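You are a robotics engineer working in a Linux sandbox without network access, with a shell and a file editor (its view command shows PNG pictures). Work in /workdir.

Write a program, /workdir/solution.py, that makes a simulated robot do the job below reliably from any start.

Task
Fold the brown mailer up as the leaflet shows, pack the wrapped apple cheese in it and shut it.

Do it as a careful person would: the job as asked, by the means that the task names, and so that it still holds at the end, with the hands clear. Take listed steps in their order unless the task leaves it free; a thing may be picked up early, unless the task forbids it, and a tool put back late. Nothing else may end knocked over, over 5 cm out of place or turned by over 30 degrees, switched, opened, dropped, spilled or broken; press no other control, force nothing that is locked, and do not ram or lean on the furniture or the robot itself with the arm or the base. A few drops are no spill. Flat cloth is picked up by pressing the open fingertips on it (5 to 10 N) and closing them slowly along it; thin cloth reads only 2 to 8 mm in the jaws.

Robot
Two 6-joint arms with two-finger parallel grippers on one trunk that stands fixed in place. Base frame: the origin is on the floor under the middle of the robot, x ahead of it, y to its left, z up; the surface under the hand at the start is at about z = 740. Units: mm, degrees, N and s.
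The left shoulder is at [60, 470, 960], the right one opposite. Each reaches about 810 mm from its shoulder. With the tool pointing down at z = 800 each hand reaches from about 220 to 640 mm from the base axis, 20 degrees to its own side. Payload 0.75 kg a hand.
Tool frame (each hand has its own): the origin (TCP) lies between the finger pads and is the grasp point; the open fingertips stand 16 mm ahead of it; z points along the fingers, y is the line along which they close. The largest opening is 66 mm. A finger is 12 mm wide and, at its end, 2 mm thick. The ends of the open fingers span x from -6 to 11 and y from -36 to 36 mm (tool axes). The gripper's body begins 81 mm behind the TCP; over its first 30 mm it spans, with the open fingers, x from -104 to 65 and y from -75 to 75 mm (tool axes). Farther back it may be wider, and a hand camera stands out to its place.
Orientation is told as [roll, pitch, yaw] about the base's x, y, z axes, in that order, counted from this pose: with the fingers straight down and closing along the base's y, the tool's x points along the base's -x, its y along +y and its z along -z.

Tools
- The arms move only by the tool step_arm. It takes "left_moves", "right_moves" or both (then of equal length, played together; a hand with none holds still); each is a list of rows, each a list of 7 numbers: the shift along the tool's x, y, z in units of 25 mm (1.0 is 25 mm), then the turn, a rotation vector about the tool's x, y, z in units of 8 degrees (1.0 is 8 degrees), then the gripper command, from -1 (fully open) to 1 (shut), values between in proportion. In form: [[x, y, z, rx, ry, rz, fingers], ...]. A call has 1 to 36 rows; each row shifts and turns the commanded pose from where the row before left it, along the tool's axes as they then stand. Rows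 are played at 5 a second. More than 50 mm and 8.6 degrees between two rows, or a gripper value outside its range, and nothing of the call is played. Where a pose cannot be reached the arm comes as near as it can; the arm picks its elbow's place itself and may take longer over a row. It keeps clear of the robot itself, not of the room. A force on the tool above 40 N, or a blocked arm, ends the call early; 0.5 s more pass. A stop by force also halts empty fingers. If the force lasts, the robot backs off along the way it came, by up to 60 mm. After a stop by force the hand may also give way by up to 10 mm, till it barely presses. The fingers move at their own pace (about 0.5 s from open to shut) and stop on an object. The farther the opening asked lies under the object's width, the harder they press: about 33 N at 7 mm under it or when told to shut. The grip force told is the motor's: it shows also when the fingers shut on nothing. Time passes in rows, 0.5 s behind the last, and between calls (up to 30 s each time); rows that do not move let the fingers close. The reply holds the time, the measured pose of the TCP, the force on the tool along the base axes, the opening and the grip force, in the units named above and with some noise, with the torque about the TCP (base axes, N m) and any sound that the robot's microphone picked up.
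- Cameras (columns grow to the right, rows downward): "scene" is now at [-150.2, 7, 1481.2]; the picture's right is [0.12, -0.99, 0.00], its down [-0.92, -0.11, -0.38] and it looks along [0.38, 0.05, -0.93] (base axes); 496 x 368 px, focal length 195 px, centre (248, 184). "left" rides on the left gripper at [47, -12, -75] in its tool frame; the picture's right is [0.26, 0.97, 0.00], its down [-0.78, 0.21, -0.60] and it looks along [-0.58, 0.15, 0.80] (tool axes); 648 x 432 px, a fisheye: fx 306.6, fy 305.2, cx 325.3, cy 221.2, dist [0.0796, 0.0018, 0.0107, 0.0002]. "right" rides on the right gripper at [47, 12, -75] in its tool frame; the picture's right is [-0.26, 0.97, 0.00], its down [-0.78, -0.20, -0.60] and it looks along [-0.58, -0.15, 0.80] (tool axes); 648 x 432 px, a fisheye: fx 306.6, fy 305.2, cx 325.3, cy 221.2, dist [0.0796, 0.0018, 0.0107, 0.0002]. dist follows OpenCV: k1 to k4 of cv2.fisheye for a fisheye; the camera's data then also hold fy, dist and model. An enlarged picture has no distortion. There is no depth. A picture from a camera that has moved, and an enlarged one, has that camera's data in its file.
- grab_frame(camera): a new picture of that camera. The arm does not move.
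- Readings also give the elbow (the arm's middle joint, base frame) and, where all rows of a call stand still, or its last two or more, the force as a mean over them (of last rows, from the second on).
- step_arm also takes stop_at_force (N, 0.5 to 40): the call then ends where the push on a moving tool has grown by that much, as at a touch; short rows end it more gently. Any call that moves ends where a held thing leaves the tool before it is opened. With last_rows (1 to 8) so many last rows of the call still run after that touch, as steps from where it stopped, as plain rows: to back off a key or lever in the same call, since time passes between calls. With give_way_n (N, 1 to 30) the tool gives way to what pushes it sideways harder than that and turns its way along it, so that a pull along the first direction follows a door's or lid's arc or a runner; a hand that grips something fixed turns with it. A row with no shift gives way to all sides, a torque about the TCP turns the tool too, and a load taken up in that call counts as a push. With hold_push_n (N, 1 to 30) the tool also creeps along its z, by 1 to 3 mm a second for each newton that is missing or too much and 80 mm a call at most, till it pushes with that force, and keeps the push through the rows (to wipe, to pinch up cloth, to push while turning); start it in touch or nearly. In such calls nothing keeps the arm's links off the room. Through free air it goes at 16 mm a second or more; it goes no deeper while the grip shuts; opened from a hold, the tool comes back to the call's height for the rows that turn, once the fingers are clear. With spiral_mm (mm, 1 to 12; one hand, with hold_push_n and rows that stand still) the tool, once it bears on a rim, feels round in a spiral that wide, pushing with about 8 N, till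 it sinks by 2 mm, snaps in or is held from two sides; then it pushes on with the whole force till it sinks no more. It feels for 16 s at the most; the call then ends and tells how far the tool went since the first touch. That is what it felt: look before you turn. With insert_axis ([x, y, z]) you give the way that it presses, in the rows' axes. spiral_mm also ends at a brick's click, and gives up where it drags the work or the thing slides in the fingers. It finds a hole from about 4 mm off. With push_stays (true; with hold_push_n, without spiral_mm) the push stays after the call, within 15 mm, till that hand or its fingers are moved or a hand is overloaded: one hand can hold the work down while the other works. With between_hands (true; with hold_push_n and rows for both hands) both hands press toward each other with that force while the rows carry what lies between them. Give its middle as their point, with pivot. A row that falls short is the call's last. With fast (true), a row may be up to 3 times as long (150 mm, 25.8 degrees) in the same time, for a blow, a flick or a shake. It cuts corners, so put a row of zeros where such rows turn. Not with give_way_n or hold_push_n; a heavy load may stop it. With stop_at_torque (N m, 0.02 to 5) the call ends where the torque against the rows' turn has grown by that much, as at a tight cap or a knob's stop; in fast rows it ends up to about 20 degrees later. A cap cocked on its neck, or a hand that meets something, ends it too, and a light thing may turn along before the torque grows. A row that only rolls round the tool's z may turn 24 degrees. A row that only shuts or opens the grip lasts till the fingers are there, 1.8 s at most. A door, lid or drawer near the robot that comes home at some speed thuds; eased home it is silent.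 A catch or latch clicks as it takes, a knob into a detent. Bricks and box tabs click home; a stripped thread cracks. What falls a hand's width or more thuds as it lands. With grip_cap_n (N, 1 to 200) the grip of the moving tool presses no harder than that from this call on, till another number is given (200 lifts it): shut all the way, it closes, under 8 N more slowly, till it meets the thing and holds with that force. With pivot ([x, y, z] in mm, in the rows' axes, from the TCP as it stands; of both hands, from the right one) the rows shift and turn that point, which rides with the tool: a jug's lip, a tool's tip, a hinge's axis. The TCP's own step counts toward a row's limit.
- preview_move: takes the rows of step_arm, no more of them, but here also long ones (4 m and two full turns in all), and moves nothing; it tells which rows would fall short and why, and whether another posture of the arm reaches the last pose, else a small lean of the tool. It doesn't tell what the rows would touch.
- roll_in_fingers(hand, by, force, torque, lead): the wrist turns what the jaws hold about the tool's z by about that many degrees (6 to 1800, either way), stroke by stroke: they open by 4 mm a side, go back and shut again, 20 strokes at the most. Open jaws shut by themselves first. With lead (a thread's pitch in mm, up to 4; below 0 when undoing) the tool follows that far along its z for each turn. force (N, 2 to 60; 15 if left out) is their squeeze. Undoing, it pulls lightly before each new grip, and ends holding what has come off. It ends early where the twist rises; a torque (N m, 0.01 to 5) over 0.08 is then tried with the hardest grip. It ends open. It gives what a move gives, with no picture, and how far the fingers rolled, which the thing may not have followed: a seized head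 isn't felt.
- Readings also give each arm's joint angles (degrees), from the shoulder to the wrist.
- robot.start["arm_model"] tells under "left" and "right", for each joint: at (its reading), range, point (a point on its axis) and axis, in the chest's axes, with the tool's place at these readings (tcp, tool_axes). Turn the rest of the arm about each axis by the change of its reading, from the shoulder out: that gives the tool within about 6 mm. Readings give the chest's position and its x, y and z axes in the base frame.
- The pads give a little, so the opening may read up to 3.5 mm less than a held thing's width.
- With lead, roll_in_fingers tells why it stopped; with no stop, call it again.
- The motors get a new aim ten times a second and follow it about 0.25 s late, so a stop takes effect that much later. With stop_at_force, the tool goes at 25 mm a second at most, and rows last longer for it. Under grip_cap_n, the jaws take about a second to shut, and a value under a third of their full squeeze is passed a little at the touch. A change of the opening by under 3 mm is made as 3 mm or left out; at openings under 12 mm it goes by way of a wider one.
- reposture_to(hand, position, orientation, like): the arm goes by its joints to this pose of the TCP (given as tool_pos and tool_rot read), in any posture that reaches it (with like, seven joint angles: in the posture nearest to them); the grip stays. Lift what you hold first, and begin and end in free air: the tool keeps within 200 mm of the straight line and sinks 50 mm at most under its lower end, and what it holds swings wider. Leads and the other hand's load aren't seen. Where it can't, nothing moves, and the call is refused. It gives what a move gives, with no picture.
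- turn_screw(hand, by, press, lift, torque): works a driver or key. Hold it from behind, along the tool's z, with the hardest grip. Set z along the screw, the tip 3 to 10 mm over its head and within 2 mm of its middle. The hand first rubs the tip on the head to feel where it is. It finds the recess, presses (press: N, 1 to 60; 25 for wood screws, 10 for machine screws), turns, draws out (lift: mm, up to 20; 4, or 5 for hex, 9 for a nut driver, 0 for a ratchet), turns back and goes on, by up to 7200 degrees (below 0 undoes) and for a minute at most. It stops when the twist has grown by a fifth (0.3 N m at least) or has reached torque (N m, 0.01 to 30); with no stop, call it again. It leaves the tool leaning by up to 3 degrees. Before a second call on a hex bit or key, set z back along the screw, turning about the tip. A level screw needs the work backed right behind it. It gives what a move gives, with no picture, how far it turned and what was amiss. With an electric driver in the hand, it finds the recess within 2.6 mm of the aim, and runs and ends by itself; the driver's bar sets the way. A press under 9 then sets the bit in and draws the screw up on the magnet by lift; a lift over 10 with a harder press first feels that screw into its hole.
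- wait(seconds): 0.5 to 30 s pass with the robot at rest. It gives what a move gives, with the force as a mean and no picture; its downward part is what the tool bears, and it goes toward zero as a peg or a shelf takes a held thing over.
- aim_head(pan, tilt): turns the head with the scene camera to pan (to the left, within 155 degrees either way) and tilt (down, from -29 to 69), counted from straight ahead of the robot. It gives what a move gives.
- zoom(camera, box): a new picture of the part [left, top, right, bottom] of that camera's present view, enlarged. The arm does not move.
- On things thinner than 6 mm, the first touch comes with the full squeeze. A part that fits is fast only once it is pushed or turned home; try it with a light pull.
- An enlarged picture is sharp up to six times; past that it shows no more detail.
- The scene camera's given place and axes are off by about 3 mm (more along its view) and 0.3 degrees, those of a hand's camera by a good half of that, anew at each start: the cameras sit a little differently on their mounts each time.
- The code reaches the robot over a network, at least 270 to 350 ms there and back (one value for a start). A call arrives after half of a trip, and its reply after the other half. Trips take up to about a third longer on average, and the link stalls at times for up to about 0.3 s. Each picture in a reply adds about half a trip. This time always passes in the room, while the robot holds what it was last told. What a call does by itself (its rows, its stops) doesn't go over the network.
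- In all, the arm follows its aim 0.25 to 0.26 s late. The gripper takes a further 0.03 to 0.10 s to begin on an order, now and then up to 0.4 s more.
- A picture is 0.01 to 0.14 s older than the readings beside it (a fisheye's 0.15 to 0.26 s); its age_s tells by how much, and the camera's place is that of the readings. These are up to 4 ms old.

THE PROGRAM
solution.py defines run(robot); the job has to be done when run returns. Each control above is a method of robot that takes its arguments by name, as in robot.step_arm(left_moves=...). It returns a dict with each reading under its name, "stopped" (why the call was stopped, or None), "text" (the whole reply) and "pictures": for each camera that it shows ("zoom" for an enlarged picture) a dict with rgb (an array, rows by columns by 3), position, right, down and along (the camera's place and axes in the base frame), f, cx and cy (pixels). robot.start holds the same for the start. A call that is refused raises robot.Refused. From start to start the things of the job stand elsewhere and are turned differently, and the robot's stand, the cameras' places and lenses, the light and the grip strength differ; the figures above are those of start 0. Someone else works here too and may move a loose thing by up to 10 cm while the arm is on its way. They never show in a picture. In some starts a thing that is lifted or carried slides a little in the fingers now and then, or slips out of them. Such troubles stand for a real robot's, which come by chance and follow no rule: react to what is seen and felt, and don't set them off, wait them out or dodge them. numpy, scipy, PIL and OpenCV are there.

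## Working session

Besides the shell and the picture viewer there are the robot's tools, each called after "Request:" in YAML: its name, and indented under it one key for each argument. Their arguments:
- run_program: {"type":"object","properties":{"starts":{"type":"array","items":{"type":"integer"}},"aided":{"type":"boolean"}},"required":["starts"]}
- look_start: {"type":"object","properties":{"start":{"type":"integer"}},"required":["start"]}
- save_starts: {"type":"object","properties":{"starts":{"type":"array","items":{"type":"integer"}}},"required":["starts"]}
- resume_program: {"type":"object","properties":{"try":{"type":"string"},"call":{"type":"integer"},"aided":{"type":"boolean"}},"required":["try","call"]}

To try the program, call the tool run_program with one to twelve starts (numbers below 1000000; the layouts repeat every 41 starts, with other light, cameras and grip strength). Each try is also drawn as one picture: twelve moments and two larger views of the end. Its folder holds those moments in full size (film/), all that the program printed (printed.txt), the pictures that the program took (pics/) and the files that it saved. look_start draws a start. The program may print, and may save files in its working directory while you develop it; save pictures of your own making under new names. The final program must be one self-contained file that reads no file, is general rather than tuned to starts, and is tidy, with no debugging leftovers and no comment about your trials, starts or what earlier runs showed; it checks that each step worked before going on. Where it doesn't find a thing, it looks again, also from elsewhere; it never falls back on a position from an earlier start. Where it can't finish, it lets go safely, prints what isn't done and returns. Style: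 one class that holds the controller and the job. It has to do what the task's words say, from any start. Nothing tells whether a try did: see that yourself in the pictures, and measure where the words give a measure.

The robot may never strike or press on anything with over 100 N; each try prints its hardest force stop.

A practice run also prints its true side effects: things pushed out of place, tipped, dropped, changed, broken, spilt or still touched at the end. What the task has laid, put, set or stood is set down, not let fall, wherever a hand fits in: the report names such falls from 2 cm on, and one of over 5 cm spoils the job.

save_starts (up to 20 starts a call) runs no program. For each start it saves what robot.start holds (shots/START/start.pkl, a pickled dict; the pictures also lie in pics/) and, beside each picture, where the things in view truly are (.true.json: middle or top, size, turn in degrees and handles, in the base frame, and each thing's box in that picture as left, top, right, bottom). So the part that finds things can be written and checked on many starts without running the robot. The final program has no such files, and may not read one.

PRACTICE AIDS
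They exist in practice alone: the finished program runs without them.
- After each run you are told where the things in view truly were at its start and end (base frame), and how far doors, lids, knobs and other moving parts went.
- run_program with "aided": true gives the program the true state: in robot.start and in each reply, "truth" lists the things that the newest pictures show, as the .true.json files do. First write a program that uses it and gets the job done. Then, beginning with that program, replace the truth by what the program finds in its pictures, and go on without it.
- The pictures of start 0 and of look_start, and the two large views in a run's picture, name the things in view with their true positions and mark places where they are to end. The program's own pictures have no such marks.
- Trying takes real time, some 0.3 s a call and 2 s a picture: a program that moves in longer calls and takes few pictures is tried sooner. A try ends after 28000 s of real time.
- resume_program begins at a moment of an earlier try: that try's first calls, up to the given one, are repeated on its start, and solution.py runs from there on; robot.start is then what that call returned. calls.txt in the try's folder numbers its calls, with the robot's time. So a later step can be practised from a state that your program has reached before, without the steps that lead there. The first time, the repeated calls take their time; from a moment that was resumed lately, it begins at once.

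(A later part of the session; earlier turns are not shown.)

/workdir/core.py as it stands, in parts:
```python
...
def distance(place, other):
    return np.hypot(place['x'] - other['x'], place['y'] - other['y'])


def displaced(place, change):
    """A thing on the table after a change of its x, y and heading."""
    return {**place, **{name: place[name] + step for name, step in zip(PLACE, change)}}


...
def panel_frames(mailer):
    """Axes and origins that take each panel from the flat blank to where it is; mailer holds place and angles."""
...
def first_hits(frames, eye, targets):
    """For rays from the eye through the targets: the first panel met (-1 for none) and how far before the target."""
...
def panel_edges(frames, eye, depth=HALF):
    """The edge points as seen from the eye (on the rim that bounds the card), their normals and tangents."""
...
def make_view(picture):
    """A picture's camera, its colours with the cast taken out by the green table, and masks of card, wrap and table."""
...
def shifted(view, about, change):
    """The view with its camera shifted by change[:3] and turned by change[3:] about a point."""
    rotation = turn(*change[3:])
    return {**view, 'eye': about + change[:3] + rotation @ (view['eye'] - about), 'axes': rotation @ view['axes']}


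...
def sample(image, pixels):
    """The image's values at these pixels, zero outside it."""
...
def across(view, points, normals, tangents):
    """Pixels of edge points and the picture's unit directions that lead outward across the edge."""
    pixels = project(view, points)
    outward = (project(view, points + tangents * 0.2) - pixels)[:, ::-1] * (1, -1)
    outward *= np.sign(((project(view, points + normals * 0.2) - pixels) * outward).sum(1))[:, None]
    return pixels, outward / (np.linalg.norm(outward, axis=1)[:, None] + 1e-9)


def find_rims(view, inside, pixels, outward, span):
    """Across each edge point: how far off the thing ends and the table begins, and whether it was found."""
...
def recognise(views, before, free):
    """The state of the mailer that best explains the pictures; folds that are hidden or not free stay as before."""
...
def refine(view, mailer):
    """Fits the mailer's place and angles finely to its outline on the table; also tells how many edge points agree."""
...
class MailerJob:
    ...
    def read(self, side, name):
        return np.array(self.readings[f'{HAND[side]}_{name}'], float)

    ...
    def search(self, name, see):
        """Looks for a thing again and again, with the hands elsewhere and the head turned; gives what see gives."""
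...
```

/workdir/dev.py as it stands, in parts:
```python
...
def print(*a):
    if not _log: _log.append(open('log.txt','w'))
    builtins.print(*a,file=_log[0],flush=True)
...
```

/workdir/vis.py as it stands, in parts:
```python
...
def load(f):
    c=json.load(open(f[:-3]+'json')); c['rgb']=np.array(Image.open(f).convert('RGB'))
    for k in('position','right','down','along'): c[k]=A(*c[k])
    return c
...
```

Request:
run_program:
  starts: [23,25,26,27,28,30]
  aided: true

```text
start 23: the program ran to its end; ended at 1178 s after 539 calls; force stops 0; side effects: none; picture: runs/077_start23/film.png
truly, at the start (base frame, mm): brown mailer middle [409.0, 206.0, 741.0], turned -64.0 degrees; wrapped apple cheese middle [442.0, -179.0, 756.0], turned -97.0 degrees; brown mailer inside top [413.0, 207.0, 743.0], turned -64.0 degrees; brown mailer left front ear middle [273.0, 275.0, 741.0], turned to -0.0 degrees (shut 90.0, open 0.0); brown mailer left outer wall middle [352.0, 322.0, 741.0], turned to 0.0 degrees (shut 90.0, open 0.0); brown mailer right front ear middle [380.0, 55.0, 741.0], turned to -0.0 degrees (shut 90.0, open 0.0); brown mailer front wall middle [326.0, 165.0, 741.0], turned to 0.0 degrees (shut 90.0, open 0.0); brown mailer left wall top middle [337.0, 354.0, 741.0], turned to 0.0 degrees (shut 90.0, open 0.0); brown mailer left inner wall middle [322.0, 385.0, 741.0], turned to 0.0 degrees (shut 90.0, open 0.0); brown mailer left back ear middle [438.0, 356.0, 741.0], turned to 0.0 degrees (shut 90.0, open 0.0); brown mailer back wall middle [493.0, 247.0, 741.0], turned to -0.0 degrees (shut 90.0, open 0.0); brown mailer right wall top middle [481.0, 58.0, 741.0], turned to 0.0 degrees (shut 90.0, open 0.0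); brown mailer right outer wall middle [466.0, 89.0, 741.0], turned to 0.0 degrees (shut 90.0, open 0.0); brown mailer right inner wall middle [496.0, 27.0, 741.0], turned to 0.0 degrees (shut 90.0, open 0.0); brown mailer left lid wing middle [527.0, 386.0, 741.0], turned to 0.0 degrees (shut 90.0, open 0.0); brown mailer right back ear middle [545.0, 136.0, 741.0], turned to 0.0 degrees (shut 90.0, open 0.0)
truly, at the end (base frame, mm): brown mailer middle [394.0, 9.0, 741.0], turned -89.0 degrees; brown mailer right wall top middle [395.0, -87.0, 805.0], turned to 84.5 degrees (shut 90.0, open 0.0); brown mailer left wall top middle [393.0, 104.0, 805.0], turned to 80.9 degrees (shut 90.0, open 0.0); brown mailer right outer wall middle [396.0, -90.0, 773.0], turned to 89.6 degrees (shut 90.0, open 0.0); brown mailer left outer wall middle [393.0, 107.0, 773.0], turned to 89.6 degrees (shut 90.0, open 0.0); brown mailer right inner wall middle [395.0, -83.0, 774.0], turned to 95.9 degrees (shut 90.0, open 0.0); brown mailer right front ear middle [361.0, -87.0, 772.0], turned to 89.5 degrees (shut 90.0, open 0.0); brown mailer left inner wall middle [393.0, 100.0, 775.0], turned to 98.4 degrees (shut 90.0, open 0.0); brown mailer right lid wing middle [396.0, -79.0, 779.0], turned to 87.9 degrees (shut 90.0, open 0.0); brown mailer left front ear middle [359.0, 103.0, 772.0], turned to 89.5 degrees (shut 90.0, open 0.0); brown mailer left back ear middle [427.0, 104.0, 771.0], turned to 89.6 degrees (shut 90.0, open 0.0); brown mailer left lid wing middle [394.0, 96.0, 779.0], turned to 89.0 degrees (shut 90.0, open 0.0); brown mailer lid middle [395.0, 9.0, 802.0], turned to 91.0 degrees (shut 90.0, open 0.0); brown mailer back wall middle [455.0, 9.0, 773.0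], turned to 91.2 degrees (shut 90.0, open 0.0); brown mailer tuck flap middle [335.0, 8.0, 772.0], turned to 88.6 degrees (shut 90.0, open 0.0); brown mailer front wall middle [332.0, 8.0, 773.0], turned to 89.2 degrees (shut 90.0, open 0.0)
truly, parts that move: brown mailer left front ear turns from 90 (shut) to 0 (open) degrees: -0 at the start, -64.4 to 145.2 on the way, 89.5 at the end; brown mailer left outer wall turns from 90 (shut) to 0 (open) degrees: 0 at the start, -0.9 to 90.3 on the way, 89.6 at the end; brown mailer right front ear turns from 90 (shut) to 0 (open) degrees: -0 at the start, -64.8 to 150.2 on the way, 89.5 at the end; brown mailer front wall turns from 90 (shut) to 0 (open) degrees: 0 at the start, 0 to 156.8 on the way, 89.2 at the end; brown mailer left wall top turns from 90 (shut) to 0 (open) degrees: 0 at the start, -0.5 to 105.4 on the way, 80.9 at the end; brown mailer left inner wall turns from 90 (shut) to 0 (open) degrees: 0 at the start, 0 to 106.7 on the way, 98.4 at the end; brown mailer left back ear turns from 90 (shut) to 0 (open) degrees: 0 at the start, -47.3 to 156.5 on the way, 89.6 at the end; brown mailer back wall turns from 90 (shut) to 0 (open) degrees: -0 at the start, -0 to 153 on the way, 91.2 at the end

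start 25: the program ran to its end; ended at 1145 s after 531 calls; force stops 0; side effects: none; picture: runs/077_start25/film.png
truly, at the start (base frame, mm): brown mailer middle [429.0, 186.0, 741.0], turned -70.0 degrees; wrapped apple cheese middle [459.0, -174.0, 756.0], turned -94.0 degrees; brown mailer inside top [433.0, 187.0, 743.0], turned -70.0 degrees; brown mailer front wall middle [342.0, 154.0, 741.0], turned to 0.0 degrees (shut 90.0, open 0.0); brown mailer left front ear middle [300.0, 269.0, 741.0], turned to -0.0 degrees (shut 90.0, open 0.0); brown mailer left outer wall middle [383.0, 308.0, 741.0], turned to 0.0 degrees (shut 90.0, open 0.0); brown mailer right front ear middle [386.0, 39.0, 741.0], turned to -0.0 degrees (shut 90.0, open 0.0); brown mailer left wall top middle [371.0, 341.0, 741.0], turned to 0.0 degrees (shut 90.0, open 0.0); brown mailer left inner wall middle [359.0, 373.0, 741.0], turned to 0.0 degrees (shut 90.0, open 0.0); brown mailer right inner wall middle [498.0, 0.0, 741.0], turned to 0.0 degrees (shut 90.0, open 0.0); brown mailer back wall middle [516.0, 219.0, 741.0], turned to -0.0 degrees (shut 90.0, open 0.0); brown mailer right wall top middle [486.0, 32.0, 741.0], turned to 0.0 degrees (shut 90.0, open 0.0); brown mailer left back ear middle [472.0, 333.0, 741.0], turned to 0.0 degrees (shut 90.0, open 0.0); brown mailer right outer wall middle [474.0, 64.0, 741.0], turned to 0.0 degrees (shut 90.0, open 0.0); brown mailer right back ear middle [557.0, 103.0, 741.0], turned to 0.0 degrees (shut 90.0, open 0.0); brown mailer lid middle [602.0, 251.0, 741.0], turned to 0.0 degrees (shut 90.0, open 0.0)
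truly, at the end (base frame, mm): brown mailer middle [393.0, 13.0, 741.0], turned -89.0 degrees; wrapped apple cheese middle [394.0, 13.0, 759.0], turned 2.0 degrees; brown mailer left wall top middle [391.0, 108.0, 805.0], turned to 80.8 degrees (shut 90.0, open 0.0); brown mailer right wall top middle [395.0, -82.0, 805.0], turned to 86.7 degrees (shut 90.0, open 0.0); brown mailer left outer wall middle [391.0, 111.0, 773.0], turned to 89.6 degrees (shut 90.0, open 0.0); brown mailer right outer wall middle [395.0, -86.0, 773.0], turned to 89.6 degrees (shut 90.0, open 0.0); brown mailer left front ear middle [357.0, 107.0, 772.0], turned to 89.5 degrees (shut 90.0, open 0.0); brown mailer left inner wall middle [391.0, 104.0, 775.0], turned to 98.5 degrees (shut 90.0, open 0.0); brown mailer right inner wall middle [395.0, -79.0, 774.0], turned to 93.7 degrees (shut 90.0, open 0.0); brown mailer right front ear middle [361.0, -83.0, 772.0], turned to 89.5 degrees (shut 90.0, open 0.0); brown mailer left lid wing middle [392.0, 100.0, 779.0], turned to 89.0 degrees (shut 90.0, open 0.0); brown mailer left back ear middle [425.0, 108.0, 771.0], turned to 89.6 degrees (shut 90.0, open 0.0); brown mailer right lid wing middle [395.0, -75.0, 779.0], turned to 87.9 degrees (shut 90.0, open 0.0); brown mailer lid middle [393.0, 13.0, 802.0], turned to 91.0 degrees (shut 90.0, open 0.0); brown mailer tuck flap middle [334.0, 12.0, 772.0], turned to 88.6 degrees (shut 90.0, open 0.0); brown mailer front wall middle [331.0, 12.0, 773.0], turned to 89.2 degrees (shut 90.0, open 0.0)
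truly, parts that move: brown mailer front wall turns from 90 (shut) to 0 (open) degrees: 0 at the start, 0 to 158.4 on the way, 89.2 at the end; brown mailer left front ear turns from 90 (shut) to 0 (open) degrees: -0 at the start, -66.6 to 147.2 on the way, 89.5 at the end; brown mailer left outer wall turns from 90 (shut) to 0 (open) degrees: 0 at the start, -0.4 to 89.8 on the way, 89.6 at the end; brown mailer right front ear turns from 90 (shut) to 0 (open) degrees: -0 at the start, -70 to 149 on the way, 89.5 at the end; brown mailer left wall top turns from 90 (shut) to 0 (open) degrees: 0 at the start, -0.6 to 110.4 on the way, 80.8 at the end; brown mailer left inner wall turns from 90 (shut) to 0 (open) degrees: 0 at the start, 0 to 106 on the way, 98.5 at the end; brown mailer right inner wall turns from 90 (shut) to 0 (open) degrees: 0 at the start, 0 to 110 on the way, 93.7 at the end; brown mailer back wall turns from 90 (shut) to 0 (open) degrees: -0 at the start, -0 to 153.5 on the way, 91.1 at the end

start 26: the program ran to its end; ended at 1212 s after 569 calls; force stops 0; side effects: none; picture: runs/077_start26/film.png
truly, at the start (base frame, mm): brown mailer middle [455.0, 258.0, 741.0], turned -67.0 degrees; wrapped apple cheese middle [456.0, -83.0, 756.0], turned -90.0 degrees; brown mailer inside top [459.0, 260.0, 743.0], turned -67.0 degrees; brown mailer left outer wall middle [404.0, 378.0, 741.0], turned to 0.0 degrees (shut 90.0, open 0.0); brown mailer left wall top middle [390.0, 410.0, 741.0], turned to 0.0 degrees (shut 90.0, open 0.0); brown mailer left front ear middle [322.0, 335.0, 741.0], turned to -0.0 degrees (shut 90.0, open 0.0); brown mailer left inner wall middle [377.0, 442.0, 741.0], turned to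 0.0 degrees (shut 90.0, open 0.0); brown mailer left back ear middle [491.0, 407.0, 741.0], turned to 0.0 degrees (shut 90.0, open 0.0); brown mailer front wall middle [370.0, 222.0, 741.0], turned to 0.0 degrees (shut 90.0, open 0.0); brown mailer right front ear middle [419.0, 110.0, 741.0], turned to -0.0 degrees (shut 90.0, open 0.0); brown mailer back wall middle [541.0, 295.0, 741.0], turned to -0.0 degrees (shut 90.0, open 0.0); brown mailer right inner wall middle [533.0, 75.0, 741.0], turned to 0.0 degrees (shut 90.0, open 0.0); brown mailer right wall top middle [520.0, 107.0, 741.0], turned to 0.0 degrees (shut 90.0, open 0.0); brown mailer right outer wall middle [506.0, 139.0, 741.0], turned to 0.0 degrees (shut 90.0, open 0.0); brown mailer left lid wing middle [582.0, 433.0, 741.0], turned to 0.0 degrees (shut 90.0, open 0.0); brown mailer lid middle [624.0, 331.0, 741.0], turned to 0.0 degrees (shut 90.0, open 0.0)
truly, at the end (base frame, mm): brown mailer middle [401.0, 1.0, 741.0], turned -90.0 degrees; wrapped apple cheese middle [403.0, 5.0, 759.0], turned 1.0 degrees; brown mailer left wall top middle [400.0, 96.0, 805.0], turned to 83.2 degrees (shut 90.0, open 0.0); brown mailer right wall top middle [402.0, -94.0, 805.0], turned to 89.6 degrees (shut 90.0, open 0.0); brown mailer right outer wall middle [402.0, -98.0, 773.0], turned to 89.6 degrees (shut 90.0, open 0.0); brown mailer left outer wall middle [400.0, 99.0, 773.0], turned to 89.6 degrees (shut 90.0, open 0.0); brown mailer right inner wall middle [402.0, -91.0, 774.0], turned to 90.8 degrees (shut 90.0, open 0.0); brown mailer right front ear middle [368.0, -95.0, 772.0], turned to 89.5 degrees (shut 90.0, open 0.0); brown mailer left inner wall middle [400.0, 92.0, 774.0], turned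 to 96.1 degrees (shut 90.0, open 0.0); brown mailer left front ear middle [366.0, 96.0, 772.0], turned to 89.5 degrees (shut 90.0, open 0.0); brown mailer right lid wing middle [402.0, -87.0, 779.0], turned to 87.9 degrees (shut 90.0, open 0.0); brown mailer right back ear middle [435.0, -94.0, 771.0], turned to 89.6 degrees (shut 90.0, open 0.0); brown mailer left back ear middle [434.0, 96.0, 771.0], turned to 89.6 degrees (shut 90.0, open 0.0); brown mailer left lid wing middle [401.0, 88.0, 779.0], turned to 89.0 degrees (shut 90.0, open 0.0); brown mailer lid middle [401.0, 1.0, 802.0], turned to 91.0 degrees (shut 90.0, open 0.0); brown mailer tuck flap middle [342.0, 0.0, 772.0], turned to 88.6 degrees (shut 90.0, open 0.0)
truly, parts that move: brown mailer left outer wall turns from 90 (shut) to 0 (open) degrees: 0 at the start, -0.4 to 90.4 on the way, 89.6 at the end; brown mailer left wall top turns from 90 (shut) to 0 (open) degrees: 0 at the start, -0.3 to 103.5 on the way, 83.2 at the end; brown mailer left front ear turns from 90 (shut) to 0 (open) degrees: -0 at the start, -62.4 to 149.9 on the way, 89.5 at the end; brown mailer left inner wall turns from 90 (shut) to 0 (open) degrees: 0 at the start, 0 to 106.5 on the way, 96.1 at the end; brown mailer left back ear turns from 90 (shut) to 0 (open) degrees: 0 at the start, -47.1 to 152.2 on the way, 89.6 at the end; brown mailer front wall turns from 90 (shut) to 0 (open) degrees: 0 at the start, 0 to 156 on the way, 89.2 at the end; brown mailer right front ear turns from 90 (shut) to 0 (open) degrees: -0 at the start, -62.4 to 147.2 on the way, 89.5 at the end; brown mailer back wall turns from 90 (shut) to 0 (open) degrees: -0 at the start, -0.4 to 152.7 on the way, 91.1 at the end

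start 27: the program ran to its end; ended at 1219 s after 574 calls; force stops 1, the hardest at 40 N; side effects: none; picture: runs/077_start27/film.png
truly, at the start (base frame, mm): brown mailer middle [313.0, 128.0, 741.0], turned -105.0 degrees; wrapped apple cheese middle [320.0, -270.0, 756.0], turned -90.0 degrees; brown mailer inside top [317.0, 127.0, 743.0], turned -105.0 degrees; brown mailer right inner wall middle [262.0, -65.0, 741.0], turned to 0.0 degrees (shut 90.0, open 0.0); brown mailer right back ear middle [370.0, -14.0, 741.0], turned to 0.0 degrees (shut 90.0, open 0.0); brown mailer right wall top middle [271.0, -32.0, 741.0], turned to 0.0 degrees (shut 90.0, open 0.0); brown mailer right outer wall middle [280.0, 2.0, 741.0], turned to 0.0 degrees (shut 90.0, open 0.0); brown mailer right lid wing middle [464.0, -26.0, 741.0], turned to 0.0 degrees (shut 90.0, open 0.0); brown mailer left outer wall middle [346.0, 253.0, 741.0], turned to 0.0 degrees (shut 90.0, open 0.0); brown mailer front wall middle [223.0, 151.0, 741.0], turned to 0.0 degrees (shut 90.0, open 0.0); brown mailer left front ear middle [255.0, 269.0, 741.0], turned to -0.0 degrees (shut 90.0, open 0.0); brown mailer back wall middle [403.0, 104.0, 741.0], turned to -0.0 degrees (shut 90.0, open 0.0); brown mailer right front ear middle [193.0, 33.0, 741.0], turned to -0.0 degrees (shut 90.0, open 0.0); brown mailer left wall top middle [355.0, 287.0, 741.0], turned to 0.0 degrees (shut 90.0, open 0.0); brown mailer left back ear middle [433.0, 223.0, 741.0], turned to 0.0 degrees (shut 90.0, open 0.0); brown mailer left inner wall middle [364.0, 320.0, 741.0], turned to 0.0 degrees (shut 90.0, open 0.0)
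truly, at the end (base frame, mm): brown mailer middle [398.0, 17.0, 741.0], turned -91.0 degrees; brown mailer left wall top middle [400.0, 112.0, 805.0], turned to 80.5 degrees (shut 90.0, open 0.0); brown mailer right wall top middle [396.0, -78.0, 805.0], turned to 88.3 degrees (shut 90.0, open 0.0); brown mailer left outer wall middle [400.0, 115.0, 773.0], turned to 89.6 degrees (shut 90.0, open 0.0); brown mailer right outer wall middle [396.0, -82.0, 773.0], turned to 89.6 degrees (shut 90.0, open 0.0); brown mailer left inner wall middle [400.0, 108.0, 775.0], turned to 98.8 degrees (shut 90.0, open 0.0); brown mailer left front ear middle [365.0, 113.0, 772.0], turned to 89.5 degrees (shut 90.0, open 0.0); brown mailer right inner wall middle [396.0, -75.0, 774.0], turned to 92.1 degrees (shut 90.0, open 0.0); brown mailer left back ear middle [433.0, 111.0, 771.0], turned to 89.6 degrees (shut 90.0, open 0.0); brown mailer left lid wing middle [400.0, 104.0, 779.0], turned to 89.0 degrees (shut 90.0, open 0.0); brown mailer right front ear middle [362.0, -78.0, 772.0], turned to 89.5 degrees (shut 90.0, open 0.0); brown mailer right lid wing middle [397.0, -71.0, 779.0], turned to 87.9 degrees (shut 90.0, open 0.0); brown mailer lid middle [398.0, 17.0, 802.0], turned to 91.0 degrees (shut 90.0, open 0.0); brown mailer tuck flap middle [339.0, 18.0, 772.0], turned to 88.6 degrees (shut 90.0, open 0.0); brown mailer front wall middle [336.0, 18.0, 773.0], turned to 89.2 degrees (shut 90.0, open 0.0); brown mailer back wall middle [459.0, 16.0, 773.0], turned to 91.2 degrees (shut 90.0, open 0.0)
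truly, parts that move: brown mailer right inner wall turns from 90 (shut) to 0 (open) degrees: 0 at the start, 0 to 109.6 on the way, 92.1 at the end; brown mailer right back ear turns from 90 (shut) to 0 (open) degrees: 0 at the start, -53.3 to 155.3 on the way, 89.5 at the end; brown mailer right wall top turns from 90 (shut) to 0 (open) degrees: 0 at the start, -0.5 to 108.6 on the way, 88.3 at the end; brown mailer right outer wall turns from 90 (shut) to 0 (open) degrees: 0 at the start, -0.1 to 89.9 on the way, 89.6 at the end; brown mailer right lid wing turns from 90 (shut) to 0 (open) degrees: 0 at the start, -0.2 to 89.7 on the way, 87.9 at the end; brown mailer left outer wall turns from 90 (shut) to 0 (open) degrees: 0 at the start, -0.5 to 90 on the way, 89.6 at the end; brown mailer front wall turns from 90 (shut) to 0 (open) degrees: 0 at the start, 0 to 159 on the way, 89.2 at the end; brown mailer left front ear turns from 90 (shut) to 0 (open) degrees: -0 at the start, -69.5 to 148.3 on the way, 89.5 at the end

start 28: the program ran to its end; ended at 1157 s after 539 calls; force stops 0; side effects: none; picture: runs/077_start28/film.png
truly, at the start (base frame, mm): brown mailer middle [403.0, 206.0, 741.0], turned -63.0 degrees; wrapped apple cheese middle [379.0, -231.0, 756.0], turned -100.0 degrees; brown mailer inside top [407.0, 207.0, 743.0], turned -63.0 degrees; brown mailer left outer wall middle [345.0, 322.0, 741.0], turned to 0.0 degrees (shut 90.0, open 0.0); brown mailer right front ear middle [376.0, 55.0, 741.0], turned to -0.0 degrees (shut 90.0, open 0.0); brown mailer back wall middle [487.0, 247.0, 741.0], turned to -0.0 degrees (shut 90.0, open 0.0); brown mailer left back ear middle [431.0, 356.0, 741.0], turned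 to 0.0 degrees (shut 90.0, open 0.0); brown mailer left wall top middle [330.0, 353.0, 741.0], turned to 0.0 degrees (shut 90.0, open 0.0); brown mailer front wall middle [320.0, 164.0, 741.0], turned to 0.0 degrees (shut 90.0, open 0.0); brown mailer left front ear middle [267.0, 274.0, 741.0], turned to -0.0 degrees (shut 90.0, open 0.0); brown mailer right inner wall middle [493.0, 28.0, 741.0], turned to 0.0 degrees (shut 90.0, open 0.0); brown mailer left inner wall middle [314.0, 384.0, 741.0], turned to 0.0 degrees (shut 90.0, open 0.0); brown mailer right wall top middle [477.0, 58.0, 741.0], turned to 0.0 degrees (shut 90.0, open 0.0); brown mailer right outer wall middle [462.0, 89.0, 741.0], turned to 0.0 degrees (shut 90.0, open 0.0); brown mailer lid middle [568.0, 288.0, 741.0], turned to 0.0 degrees (shut 90.0, open 0.0); brown mailer left lid wing middle [520.0, 387.0, 741.0], turned to 0.0 degrees (shut 90.0, open 0.0)
truly, at the end (base frame, mm): brown mailer middle [395.0, 19.0, 741.0], turned -91.0 degrees; brown mailer right wall top middle [393.0, -76.0, 804.0], turned to 93.9 degrees (shut 90.0, open 0.0); brown mailer left wall top middle [396.0, 115.0, 805.0], turned to 80.2 degrees (shut 90.0, open 0.0); brown mailer right outer wall middle [393.0, -79.0, 773.0], turned to 89.6 degrees (shut 90.0, open 0.0); brown mailer left outer wall middle [396.0, 118.0, 773.0], turned to 89.6 degrees (shut 90.0, open 0.0); brown mailer right inner wall middle [393.0, -72.0, 773.0], turned to 86.5 degrees (shut 90.0, open 0.0); brown mailer right front ear middle [359.0, -75.0, 772.0], turned to 89.5 degrees (shut 90.0, open 0.0); brown mailer right lid wing middle [394.0, -68.0, 779.0], turned to 87.9 degrees (shut 90.0, open 0.0); brown mailer left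 inner wall middle [396.0, 111.0, 775.0], turned to 99.1 degrees (shut 90.0, open 0.0); brown mailer left front ear middle [361.0, 115.0, 772.0], turned to 89.5 degrees (shut 90.0, open 0.0); brown mailer left back ear middle [429.0, 114.0, 771.0], turned to 89.6 degrees (shut 90.0, open 0.0); brown mailer left lid wing middle [396.0, 107.0, 779.0], turned to 89.0 degrees (shut 90.0, open 0.0); brown mailer lid middle [395.0, 19.0, 802.0], turned to 91.0 degrees (shut 90.0, open 0.0); brown mailer tuck flap middle [336.0, 20.0, 772.0], turned to 88.6 degrees (shut 90.0, open 0.0); brown mailer back wall middle [455.0, 19.0, 773.0], turned to 91.2 degrees (shut 90.0, open 0.0); brown mailer front wall middle [333.0, 20.0, 773.0], turned to 89.2 degrees (shut 90.0, open 0.0)
truly, parts that move: brown mailer left outer wall turns from 90 (shut) to 0 (open) degrees: 0 at the start, -0.9 to 90 on the way, 89.6 at the end; brown mailer right front ear turns from 90 (shut) to 0 (open) degrees: -0 at the start, -58.4 to 149.1 on the way, 89.5 at the end; brown mailer back wall turns from 90 (shut) to 0 (open) degrees: -0 at the start, -0 to 152.3 on the way, 91.2 at the end; brown mailer left back ear turns from 90 (shut) to 0 (open) degrees: 0 at the start, -45 to 152.6 on the way, 89.6 at the end; brown mailer left wall top turns from 90 (shut) to 0 (open) degrees: 0 at the start, -1.7 to 95 on the way, 80.2 at the end; brown mailer front wall turns from 90 (shut) to 0 (open) degrees: 0 at the start, 0 to 154.8 on the way, 89.2 at the end; brown mailer left front ear turns from 90 (shut) to 0 (open) degrees: -0 at the start, -58.4 to 147.9 on the way, 89.5 at the end; brown mailer right inner wall turns from 90 (shut) to 0 (open) degrees: 0 at the start, 0 to 109.4 on the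 way, 86.5 at the end

start 30: the program ran to its end; ended at 1335 s after 631 calls; force stops 0; side effects: none; picture: runs/077_start30/film.png
truly, at the start (base frame, mm): brown mailer middle [279.0, 319.0, 741.0], turned -107.0 degrees; wrapped apple cheese middle [320.0, -70.0, 756.0], turned -90.0 degrees; brown mailer inside top [283.0, 318.0, 743.0], turned -107.0 degrees; brown mailer right inner wall middle [221.0, 129.0, 741.0], turned to 0.0 degrees (shut 90.0, open 0.0); brown mailer right wall top middle [231.0, 162.0, 741.0], turned to 0.0 degrees (shut 90.0, open 0.0); brown mailer right back ear middle [331.0, 176.0, 741.0], turned to 0.0 degrees (shut 90.0, open 0.0); brown mailer right outer wall middle [241.0, 195.0, 741.0], turned to 0.0 degrees (shut 90.0, open 0.0); brown mailer right lid wing middle [424.0, 160.0, 741.0], turned to 0.0 degrees (shut 90.0, open 0.0); brown mailer right front ear middle [156.0, 229.0, 741.0], turned to -0.0 degrees (shut 90.0, open 0.0); brown mailer left outer wall middle [317.0, 444.0, 741.0], turned to 0.0 degrees (shut 90.0, open 0.0); brown mailer front wall middle [190.0, 347.0, 741.0], turned to 0.0 degrees (shut 90.0, open 0.0); brown mailer left front ear middle [227.0, 463.0, 741.0], turned to -0.0 degrees (shut 90.0, open 0.0); brown mailer left wall top middle [327.0, 477.0, 741.0], turned to 0.0 degrees (shut 90.0, open 0.0); brown mailer back wall middle [368.0, 292.0, 741.0], turned to -0.0 degrees (shut 90.0, open 0.0); brown mailer left back ear middle [403.0, 410.0, 741.0], turned to 0.0 degrees (shut 90.0, open 0.0); brown mailer left inner wall middle [337.0, 510.0, 741.0], turned to 0.0 degrees (shut 90.0, open 0.0)
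truly, at the end (base frame, mm): brown mailer middle [412.0, 3.0, 741.0], turned -90.0 degrees; wrapped apple cheese middle [413.0, 9.0, 759.0], turned 1.0 degrees; brown mailer left wall top middle [412.0, 98.0, 804.0], turned to 90.9 degrees (shut 90.0, open 0.0); brown mailer right wall top middle [412.0, -92.0, 805.0], turned to 84.0 degrees (shut 90.0, open 0.0); brown mailer left outer wall middle [412.0, 102.0, 773.0], turned to 89.6 degrees (shut 90.0, open 0.0); brown mailer right outer wall middle [412.0, -95.0, 773.0], turned to 89.6 degrees (shut 90.0, open 0.0); brown mailer left front ear middle [378.0, 98.0, 772.0], turned to 89.5 degrees (shut 90.0, open 0.0); brown mailer left inner wall middle [412.0, 95.0, 773.0], turned to 88.9 degrees (shut 90.0, open 0.0); brown mailer right inner wall middle [412.0, -89.0, 774.0], turned to 96.4 degrees (shut 90.0, open 0.0); brown mailer right front ear middle [378.0, -92.0, 772.0], turned to 89.5 degrees (shut 90.0, open 0.0); brown mailer left back ear middle [446.0, 98.0, 771.0], turned to 89.6 degrees (shut 90.0, open 0.0); brown mailer left lid wing middle [412.0, 91.0, 779.0], turned to 88.6 degrees (shut 90.0, open 0.0); brown mailer right lid wing middle [413.0, -85.0, 779.0], turned to 87.9 degrees (shut 90.0, open 0.0); brown mailer lid middle [413.0, 3.0, 802.0], turned to 91.0 degrees (shut 90.0, open 0.0); brown mailer tuck flap middle [353.0, 3.0, 772.0], turned to 88.6 degrees (shut 90.0, open 0.0); brown mailer front wall middle [350.0, 3.0, 773.0], turned to 89.2 degrees (shut 90.0, open 0.0)
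truly, parts that move: brown mailer right inner wall turns from 90 (shut) to 0 (open) degrees: 0 at the start, 0 to 110.5 on the way, 96.4 at the end; brown mailer right wall top turns from 90 (shut) to 0 (open) degrees: 0 at the start, -2.6 to 84 on the way, 84 at the end; brown mailer right back ear turns from 90 (shut) to 0 (open) degrees: 0 at the start, -45.7 to 154.7 on the way, 89.5 at the end; brown mailer right outer wall turns from 90 (shut) to 0 (open) degrees: 0 at the start, -0.1 to 90.4 on the way, 89.6 at the end; brown mailer right lid wing turns from 90 (shut) to 0 (open) degrees: 0 at the start, 0 to 89.5 on the way, 87.9 at the end; brown mailer right front ear turns from 90 (shut) to 0 (open) degrees: -0 at the start, -71.9 to 149.4 on the way, 89.5 at the end; brown mailer left outer wall turns from 90 (shut) to 0 (open) degrees: 0 at the start, -0.5 to 90 on the way, 89.6 at the end; brown mailer front wall turns from 90 (shut) to 0 (open) degrees: 0 at the start, 0 to 159 on the way, 89.2 at the end
```

```bash
cd /workdir && python3 an.py 077
```

```text
077_start23 raise_back#175 seen mailer 54.2; side 1#464 nocheese | The mailer is folded and shut, with the cheese in it.
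077_start25 raise_back#170 seen mailer 54.5 | The mailer is folded and shut, with the cheese in it.
077_start26 raise_back#186 seen mailer 53.1; shift_mailer#503 again | The mailer is folded and shut, with the cheese in it.
077_start27 side -1#398 stopped in row 2 (left hand): the force on the tool passed its limit a 0 clicks; side -1#449 again | The mailer is folded and shut, with the cheese in it.
077_start28 side 1#466 nocheese; shut_lid#539 {front: 89>83, right top: 94>80, right inner: 86>99} | The mailer is folded and shut, with the cheese in it.
077_start30 crease_front#232 w64/52/50/34 [19,-7,-2] ["left hand out of reach, approached as far as the arm can: ; crease_front#250 again; shift_mailer#269 again; shift_mailer#578 again | The mailer is folded and shut, with the cheese in it.
```

```bash
cd /workdir && sed -n '/>> fold_side_wall -1/,/== fold_side/p' runs/077_start27/log.txt | head -24 | cut -c1-230; echo; sed -n '/>> crease_front/,/== crease_front/p' runs/077_start30/log.txt | cut -c1-230; echo; grep -n -B3 -A6 "seen cheese False" runs/077_start23/log.txt runs/077_start28/log.txt | cut -c1-200 | grep -v "tip\|ang"
```

```text
>> fold_side_wall -1
356 l tip [-17.5  32.5   3.4] err [-0.5  0.5  0.6] F [-6.5  6.9 15.7] w 0.0 [-17.5  32.5   3.4] go
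358 l tip [-17.6  33.2   3. ] err [ 0.1  0.7 -0.4] F [-5.2  6.2 27.3] w 0.0 pressed
363 r tip [ -7.4 213.7   5.8] err [ 2.5 -0.6 -1.2] F [-4.1 -2.4  2.8] w 66.0 [ -7.7 180.6  62.9] raise_side_wall
364 r tip [ -8.3 195.4  56.8] err [ 1.7 -0.7 -3.2] F [-0.5 -1.9 -6.1] w 66.0 [ -8.4 160.5 112.8] swing
365 r tip [ -8.1 155.8  96.8] err [ 1.8  0.5 -0.6] F [ 0.1 -2.7 -5.9] w 66.0 [ -8.4 119.6 151.9] swing
366 r tip [ -8.6 129.3 109.1] err [1.2 2.4 1.1] F [-1.4 -2.2 -3.5] w 66.0 [ -9.   92.3 163.8] swing
367 r tip [ -8.5 117.9 110.2] err [ 1.4  0.8 -0.9] F [-4.9 -6.3  1.9] w 66.0 [ -8.8  80.3 164.5] swing
368 r tip [ -9.6 103.3 112.5] err [ 0.4  2.  -0.1] F [-4.8 -5.8  1. ] w 66.0 [ -9.9  65.4 166.5] swing
369 r tip [ -9.5  89.5 112. ] err [ 0.6  2.3 -0.5] F [-6.  -5.5  3.1] w 65.8 [ -9.6  51.5 165.8] swing
370 r tip [ -9.2  77.  110.4] err [ 0.8  1.7 -0.4] F [-5.7 -6.1  2.9] w 65.8 [ -9.3  38.2 163.6] swing
372 r tip [-10.2 180.5  76.4] err [-0.1 -0.  -1.7] F [1.3 2.5 3.8] w 66.0 [-10.2 145.2 132.2] swing
378 r tip [-14.7 134.6  45.3] err [ 1.4  0.3 -2.7] F [-3.8 -4.2  1.6] w 14.5 [-14.6 148.7  41.8] crease_wall_top
379 r tip [-15.  138.8  44.2] err [ 1.1  0.1 -2.7] F [-1.3 -2.7  5.5] w 6.2 [-15.  144.9  42.7] squeeze 0 7.8
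   ! 380 stopped in row 2 (left hand): the force on the tool passed its limit at 40 N (the readings are from after the stop); the commanded pose is now the measured one
fold side wall was cut short: stopped in row 2 (left hand): the force on the tool passed its limit at 40 N (the readings are from after the stop); the commanded pose is now the measured one
   ang 395 {Rinner: 18, Rback ear: 90, Rtop: 10, Router: 43, front: 88, Lfront ear: 86, back: 80, Rfront ear: 84, Lback ear: 92, Linner: 18} [401.0, 6.0, 741.0] 0.0 0
== fold_side_wall: call 398 t 799.5 398.6 5.3 0.4
>> fold_side_wall -1
402 l tip [-17.   33.4   4.1] err [0.1 1.5 1.3] F [-2.4  2.6 14.5] w 0.2 [-17.   33.6   4.1] go
403 l tip [-16.6  34.4   3.8] err [ 0.4  0.9 -0.3] F [ 0.8 -0.8 26.1] w 0.0 pressed
408 r tip [ -9.3 128.4 110.6] err [0.2 1.3 1.9] F [-2.2 -2.9 -3. ] w 66.0 [-10.1  91.3 165.2] swing
409 r tip [ -9.9 115.5 110.8] err [ 0.1  1.8 -0.7] F [-6.2 -4.3  1.8] w 66.0 [-10.   77.9 165.1] swing
410 r tip [-10.1 102.  113.1] err [-0.2  2.5  0.4] F [-5.4 -6.   1.9] w 66.0 [-10.3  64.  167.1] swing

>> crease_front_wall
199 l tip [-60.4  73.9   3.8] err [ 3.6 -2.2  0.7] F [-5.4  8.3 13.5] w 65.7 [-126.    73.6    1.1] go
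201 l tip [-93.   74.1   1.9] err [ 0.3  0.1 -0.7] F [-9.3 12.3 26.7] w 65.3 pressed
202 l tip [-59.3  73.8   3.2] err [ 2.2 -0.4 -0.7] F [-4.   5.2 26.6] w 63.7 [-122.9   73.4    0.7] squeeze 0 9.5
203 l tip [-59.5  72.9   3.6] err [ 0.8 -1.2 -0.3] F [-0.9  0.9 -0.1] w 66.0 [-125.5   72.7    1. ] squeeze 66.0 0.1
208 l tip [-66.5  73.7   3.5] err [ 0.7 -2.2  0.7] F [-4.5  9.2 11.3] w 65.7 [-132.1   73.9    1.3] go
210 l tip [-99.1  73.7   2. ] err [ 0.4 -0.2 -0.5] F [-8.3 12.2 25.8] w 65.3 pressed
211 l tip [-67.2  73.3   3.1] err [ 6.  -0.4 -0.4] F [-2.1  7.  23.8] w 52.1 [-119.3   73.4    0.9] squeeze 0 9.6
212 l tip [-60.1  72.9   3.7] err [ 6.2 -0.6 -0. ] F [ 3.  -2.8 -0.4] w 66.0 [-126.    73.2    1. ] squeeze 66.0 0.1
218 l tip [-62.4  77.8   3.4] err [-0.   1.7  0.7] F [-3.8  4.  18.9] w 65.3 [-127.7   77.7    1.4] go
220 l tip [-94.5  78.    2.5] err [0.8 0.1 0.1] F [-2.1 -0.4 28.5] w 65.3 pressed
221 l tip [-62.7  77.7   3.6] err [ 7.8 -0.   0.2] F [ 3.3 -0.8 23.7] w 49.5 [-112.2   77.7    1.4] squeeze 0 9.7
222 l tip [-62.8  77.5   4. ] err [ 7.5 -0.2 -0.8] F [-1.2  3.3 20.6] w 33.7 [-96.3  77.6   7.7] tip_over
   ! 223 ["left hand out of reach, approached as far as the arm can: row 1 (row 1: the arm can't take that pose from this posture; short by 0.0 mm and 3.0 degrees)"]
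226 l tip [-49.1  75.5   3.1] err [ 5.4 -1.9  0.2] F [-0.6 -0.6 19.9] w 65.7 [-114.4   75.9   10.4] squeeze 66.0 0.1
   ang 229 {Rinner: 16, back: 38, Lback ear: 2, Linner: 16} [422.0, -4.0, 742.0] -2.0 0
== crease_front_wall: call 232 t 433.9 421.2 -4.9 -2.2
>> crease_front_wall
238 l tip [-62.2  74.    3.8] err [ 1.8 -2.1  0.8] F [-4.6  7.3 10.5] w 65.7 [-127.9   74.     1.2] go
239 l tip [-94.9  74.4   2. ] err [ 0.3  0.3 -0.7] F [-3.3  7.4 25.7] w 65.3 pressed
240 l tip [-62.8  74.5   2.7] err [ 2.   0.2 -1.1] F [-2.5  6.5 25.8] w 60.7 [-123.5   74.3    0.4] squeeze 0 11.7
241 l tip [-62.5  74.2   3.5] err [ 0.2 -0.4  0.6] F [-6.   6.5 24.5] w 60.7 [-122.8   74.3   10.6] tip_over
242 l tip [-62.6  73.    5.4] err [ 0.5 -1.3  2.1] F [-7.4  5.5 24.9] w 59.4 [-110.3   73.6   40.8] tip_over
243 l tip [-63.2  73.4   4.1] err [-0.8 -0.9  1.2] F [ 3.4 -4.  16.7] w 59.7 [-119.5   73.9   24. ] tip_over
244 l tip [-62.4  73.    5.4] err [-2.9 -1.3  3.7] F [-3.5  3.4  0.8] w 66.0 [-124.6   73.6   27.7] squeeze 66.0 0.0
   ang 247 {Rinner: 16, front: 12, back: 38, Lback ear: 2, Linner: 16} [424.0, -4.0, 741.0] -3.0 0
== crease_front_wall: call 250 t 478.9 422.9 -4.4 -3.0

runs/077_start23/log.txt:244:  seen cheese False {'x': 586.0, 'y': -307.5, 'heading': 0.3}
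runs/077_start23/log.txt-245-== fold_side_wall: call 464 t 987.8 392.6 4.9 0.9
runs/077_start23/log.txt-246->> pack_cheese
--
runs/077_start28/log.txt:249:  seen cheese False {'x': 584.3, 'y': -311.4, 'heading': -0.6}
runs/077_start28/log.txt-250-== fold_side_wall: call 466 t 972.5 391.5 20.3 0.3
runs/077_start28/log.txt-251->> pack_cheese
```

```bash
cd /workdir && cat > cs.py <<'EOF'
import re,glob,collections
R=collections.defaultdict(list)
for r in sorted(glob.glob('runs/0[67]*_*')):
    try: txt=open(r+'/log.txt').read()
    except: continue
    if int(r[5:8])<69: continue
    for b in txt.split('>> ')[1:]:
        name=b.split('\n')[0]
        if not name.startswith('crease') or 'tuck' in name: continue
        w=re.findall(r' w ([\d.]+) .*(squeeze 0|tip_over)',b); a=re.findall(r'ang \d+ (\{.*\})',b)
        key={'crease_inner_wall -1':'Rinner','crease_inner_wall 1':'Linner','crease_back_ear':'Lback ear','crease_front_wall':'front'}[name]
        m=re.search(key+r': (-?\d+)',a[-1]) if a else None
        sq=[round(float(x),1) for x,k in w if k!='tip_over']; tp=[round(float(x)) for x,k in w if k=='tip_over']
        R[key].append((sq[0] if sq else 0,'/'.join(map(str,sq))+('' if len(tp)==3 and tp[-1]>52 else str(tp))+'>'+(m[1] if m else '0')))
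for k,v in R.items(): print(k,' '.join(x for _,x in sorted(v)))
EOF
python3 cs.py
```

```text
Rinner []>15 []>15 []>15 []>15 []>16 []>18 []>18 []>18 []>19 []>19 []>19 []>19 []>21 []>21 []>6 55.5>15 56.8>15 57.7>16 58.1>18 58.1>18 58.2>18 58.2>21 58.3>18 58.7>20 59.0>18 60.6>20 61.4>18
Linner []>15 []>15 []>15 []>16 []>18 []>18 []>19 []>20 []>20 []>21 []>21 []>21 []>21 []>21 []>31 57.0>15 57.4>15 57.5>15 58.3>18 58.3>18 59.5>21 59.7>16 60.0>19 60.8>15 61.1>19 61.8>18 64.2/57.2>15
Lback ear []>0 []>16 []>16 []>19 []>19 []>20 []>20 []>20 []>20 []>20 []>20 []>20 []>21 []>21 []>21 56.0>16 56.6>16 58.3>16 58.3>20 59.2>20 60.1>16 60.1>19 60.1>21 60.7>21 60.8>18 60.9>17 61.2>21
front []>0 []>0 []>0 []>0 []>0 []>14 []>15 []>16 []>16 []>18 []>19 []>19 []>20 []>20 []>20 []>20 []>21 []>22 []>5 52.5/59.2>18 56.2>18 56.3>15 56.4>15 58.1>18 58.1>20 58.6>17 59.0>17 59.4>20 60.3>19 60.3>20 60.7>12 63.7/52.1/49.5[34]>0
```

```bash
cd /workdir && ls runs/077_start26/look*.pkl | head -30 | tr '\n' ' '; cat > ag.py <<'EOF'
import pickle,sys,glob,cv2,numpy as np
from core import *
pic,err,prev,true,free,ov=pickle.load(open(sys.argv[1],'rb'))
view=shifted(make_view(pic),*err)
seen,a=refine(view,recognise([view,*ov],prev,free)); print(a,{k:round(v) for k,v in seen.items() if abs(v)>3})
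frames=panel_frames(seen); p,n,t=panel_edges(frames,view['eye']); fr=first_hits(frames,view['eye'],p+3*n)[0]<0
px,out=across(view,p[fr],n[fr],t[fr]); off,found=find_rims(view,'card',px,out,4)
im=np.ascontiguousarray(np.asarray(pic['rgb'])[...,::-1]).astype('u1'); im=cv2.resize(im,None,fx=1.5,fy=1.5)
for q,f,o in zip(px,found,off): cv2.circle(im,tuple(int(x*1.5) for x in q),2,(0,255,0) if f and abs(o)<1.5 else (0,255,255) if f else (0,0,255),-1)
cv2.imwrite('pics/a.png',im)
EOF
python3 ag.py runs/077_start26/look183.pkl
```

```text
runs/077_start26/look111.pkl runs/077_start26/look126.pkl runs/077_start26/look143.pkl runs/077_start26/look159.pkl runs/077_start26/look183.pkl runs/077_start26/look202.pkl runs/077_start26/look220.pkl runs/077_start26/look247.pkl runs/077_start26/look275.pkl runs/077_start26/look317.pkl runs/077_start26/look359.pkl runs/077_start26/look375.pkl runs/077_start26/look408.pkl runs/077_start26/look426.pkl runs/077_start26/look458.pkl runs/077_start26/look483.pkl runs/077_start26/look500.pkl runs/077_start26/look516.pkl runs/077_start26/look532.pkl runs/077_start26/look545.pkl runs/077_start26/look568.pkl 0.5311572700296736 {'back': 42, 'left inner': 22, 'right inner': 13, 'x': 300, 'y': 38}
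```

View /workdir/pics/a.png

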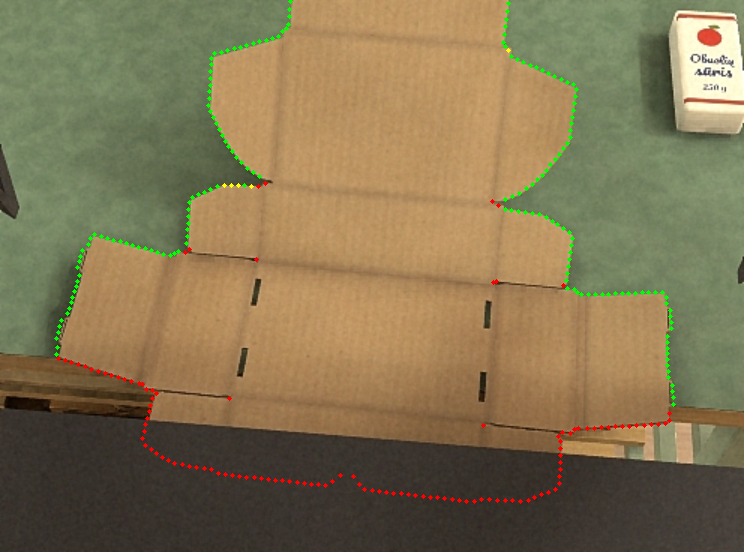

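```bash
cd /workdir && cat > ag2.py <<'EOF'
import pickle,sys,glob,cv2,numpy as np,random
from core import *
from multiprocessing import Pool
def metric(view,seen):
    frames=panel_frames(seen); p,n,t=panel_edges(frames,view['eye']); fr=first_hits(frames,view['eye'],p+3*n)[0]<0
    px,out=across(view,p[fr],n[fr],t[fr]); off,found=find_rims(view,'card',px,out,4)
    agree=(found&(abs(off)<1.5)).sum(); known=sample(view['card']+view['table'],px+5*out)>0.5
    return agree/fr.sum(),agree/max((known|found).sum(),1),agree
def one(f):
    L=pickle.load(open(f,'rb'))
    if len(L)<6: return None
    pic,err,prev,true,free,ov=L; view=shifted(make_view(pic),*err); R=[]
    random.seed(f); a=random.uniform(0,6.28); r=random.uniform(60,130)
    for sh in ((0,0,0),(r*np.cos(a),r*np.sin(a),random.uniform(-20,20))):
        seen,_=refine(view,recognise([view,*ov],displaced(prev,sh),free))
        R.append((distance(seen,true),abs(seen['heading']-true['heading']),max(abs(seen.get(k,0)-true.get(k,0)) for k in('front','back','lid','left outer','right outer')),*metric(view,seen)))
    return f,R
if __name__=='__main__':
    F=sorted(glob.glob('runs/07[257]_*/look*.pkl')); random.seed(0); random.shuffle(F)
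    with Pool(2) as P: res=[r for r in P.map(one,F[:int(sys.argv[1])],4) if r]
    pickle.dump(res,open('ag2.pkl','wb'))
EOF
export OMP_NUM_THREADS=1; time python3 ag2.py 170
```

```text
Still running in the background as job /tmp/bash_jobs.1000/946ee6369fee (pid 4010).
```

```bash
cd /workdir; cat /tmp/bash_jobs.1000/946ee6369fee/rc /tmp/bash_jobs.1000/946ee6369fee/stderr 2>&1 | tail -5; ls -la ag2.pkl; ps aux | grep ag2 | head
```

```text
0

real	23m40.609s
user	45m47.606s
sys	0m2.511s
-rw-r--r-- 1 agent agent 46156 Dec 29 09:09 ag2.pkl
agent     4351  0.0  0.0   4320  2672 ?        S    09:17   0:00 grep ag2
```

```bash
cd /workdir && cat > ag3.py <<'EOF'
import pickle,numpy as np
res=pickle.load(open('ag2.pkl','rb')); A=[(f,i,*r) for f,R in res for i,r in enumerate(R)]
good=[a for a in A if a[2]<11 and a[3]<3 and a[4]<14]; bad=[a for a in A if a not in good]
print(len(good),len(bad),'bad from true start:',sum(a[1]==0 for a in bad))
for k,n in((5,'old'),(6,'new'),(7,'count')):
    print(n,'good low',np.round(sorted(a[k] for a in good)[:10],2),'bad high',np.round(sorted(a[k] for a in bad)[-10:],2))
for a in sorted(bad,key=lambda a:-a[6])[:12]: print(a[0][5:],a[1],np.round(a[2:],2))
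print()
for a in sorted(good,key=lambda a:a[6])[:6]: print(a[0][5:],a[1],np.round(a[2:],2))
EOF
python3 ag3.py
```

```text
272 68 bad from true start: 1
old good low [0.53 0.53 0.54 0.56 0.58 0.58 0.59 0.6  0.6  0.61] bad high [0.46 0.46 0.47 0.49 0.55 0.56 0.64 0.69 0.71 0.72]
new good low [0.64 0.64 0.7  0.7  0.7  0.71 0.71 0.72 0.72 0.73] bad high [0.53 0.55 0.55 0.56 0.56 0.58 0.65 0.71 0.82 0.84]
count good low [177 178 181 195 197 210 210 211 211 212] bad high [133 133 146 154 171 172 176 196 232 242]
072_start8/look204.pkl 1 [  5.03   0.41  18.58   0.69   0.84 232.  ]
077_start30/look266.pkl 1 [1.440e+00 1.300e-01 2.105e+01 7.200e-01 8.200e-01 2.420e+02]
077_start25/look477.pkl 1 [ 37.31   0.69  61.39   0.71   0.71 196.  ]
077_start23/look452.pkl 1 [4.962e+01 3.000e-02 7.790e+01 6.400e-01 6.500e-01 1.760e+02]
075_start15/look471.pkl 1 [ 54.95   0.76  86.54   0.56   0.58 146.  ]
072_start10/look467.pkl 1 [ 50.96   0.58  86.74   0.46   0.56 120.  ]
077_start26/look426.pkl 1 [ 31.3    0.22  60.38   0.55   0.56 172.  ]
075_start15/look455.pkl 1 [ 55.37   0.64  88.18   0.49   0.55 128.  ]
075_start18/look486.pkl 1 [ 66.56   0.19  88.14   0.47   0.55 125.  ]
072_start8/look450.pkl 1 [ 28.64   0.4   41.91   0.38   0.53 133.  ]
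075_start19/look576.pkl 1 [ 33.53   0.22  37.9    0.46   0.46 171.  ]
075_start19/look653.pkl 1 [4.306e+01 8.000e-02 5.459e+01 4.500e-01 4.600e-01 1.540e+02]

077_start26/look183.pkl 0 [  7.     0.28   1.44   0.53   0.64 177.  ]
077_start26/look183.pkl 1 [  6.81   0.29   1.15   0.53   0.64 178.  ]
072_start8/look450.pkl 0 [5.41e+00 2.00e-01 2.65e+00 5.60e-01 7.00e-01 2.19e+02]
075_start16/look446.pkl 1 [  2.86   0.25   2.07   0.59   0.7  232.  ]
075_start18/look459.pkl 1 [  4.64   0.71   3.13   0.62   0.7  242.  ]
075_start18/look459.pkl 0 [  4.65   0.7    3.07   0.62   0.71 243.  ]
```

```bash
cd /workdir && ls runs/077_start23/pics | grep png | sed -n '/^44/,/^47/p' | tr '\n' ' '; sed -n '/^44[0-9]\|^45[0-9]\|^46[0-4]/p' runs/077_start23/calls.txt | cut -c1-90 | tail -16; grep -n "seen cheese" runs/077_start2[38]/log.txt | cut -c1-140
```

```text
449 961.0 s step_arm
450 962.8 s step_arm
451 969.3 s step_arm
452 969.6 s zoom
453 974.0 s grab_frame
454 974.9 s zoom
455 976.1 s zoom
456 978.4 s step_arm
457 980.0 s aim_head
458 980.3 s grab_frame
459 980.9 s grab_frame
460 981.9 s zoom
461 983.6 s aim_head
462 984.0 s grab_frame
463 986.4 s step_arm
464 987.8 s wait
runs/077_start23/log.txt:2:  seen cheese True {'x': 437.8, 'y': -179.8, 'heading': -6.9}
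runs/077_start23/log.txt:11:  seen cheese True {'x': 592.3, 'y': -307.3, 'heading': -0.4}
runs/077_start23/log.txt:179:  seen cheese True {'x': 592.0, 'y': -307.7, 'heading': -0.5}
runs/077_start23/log.txt:212:  seen cheese True {'x': 586.0, 'y': -307.5, 'heading': 0.3}
runs/077_start23/log.txt:244:  seen cheese False {'x': 586.0, 'y': -307.5, 'heading': 0.3}
runs/077_start28/log.txt:2:  seen cheese True {'x': 372.9, 'y': -227.3, 'heading': -9.8}
runs/077_start28/log.txt:249:  seen cheese False {'x': 584.3, 'y': -311.4, 'heading': -0.6}
```

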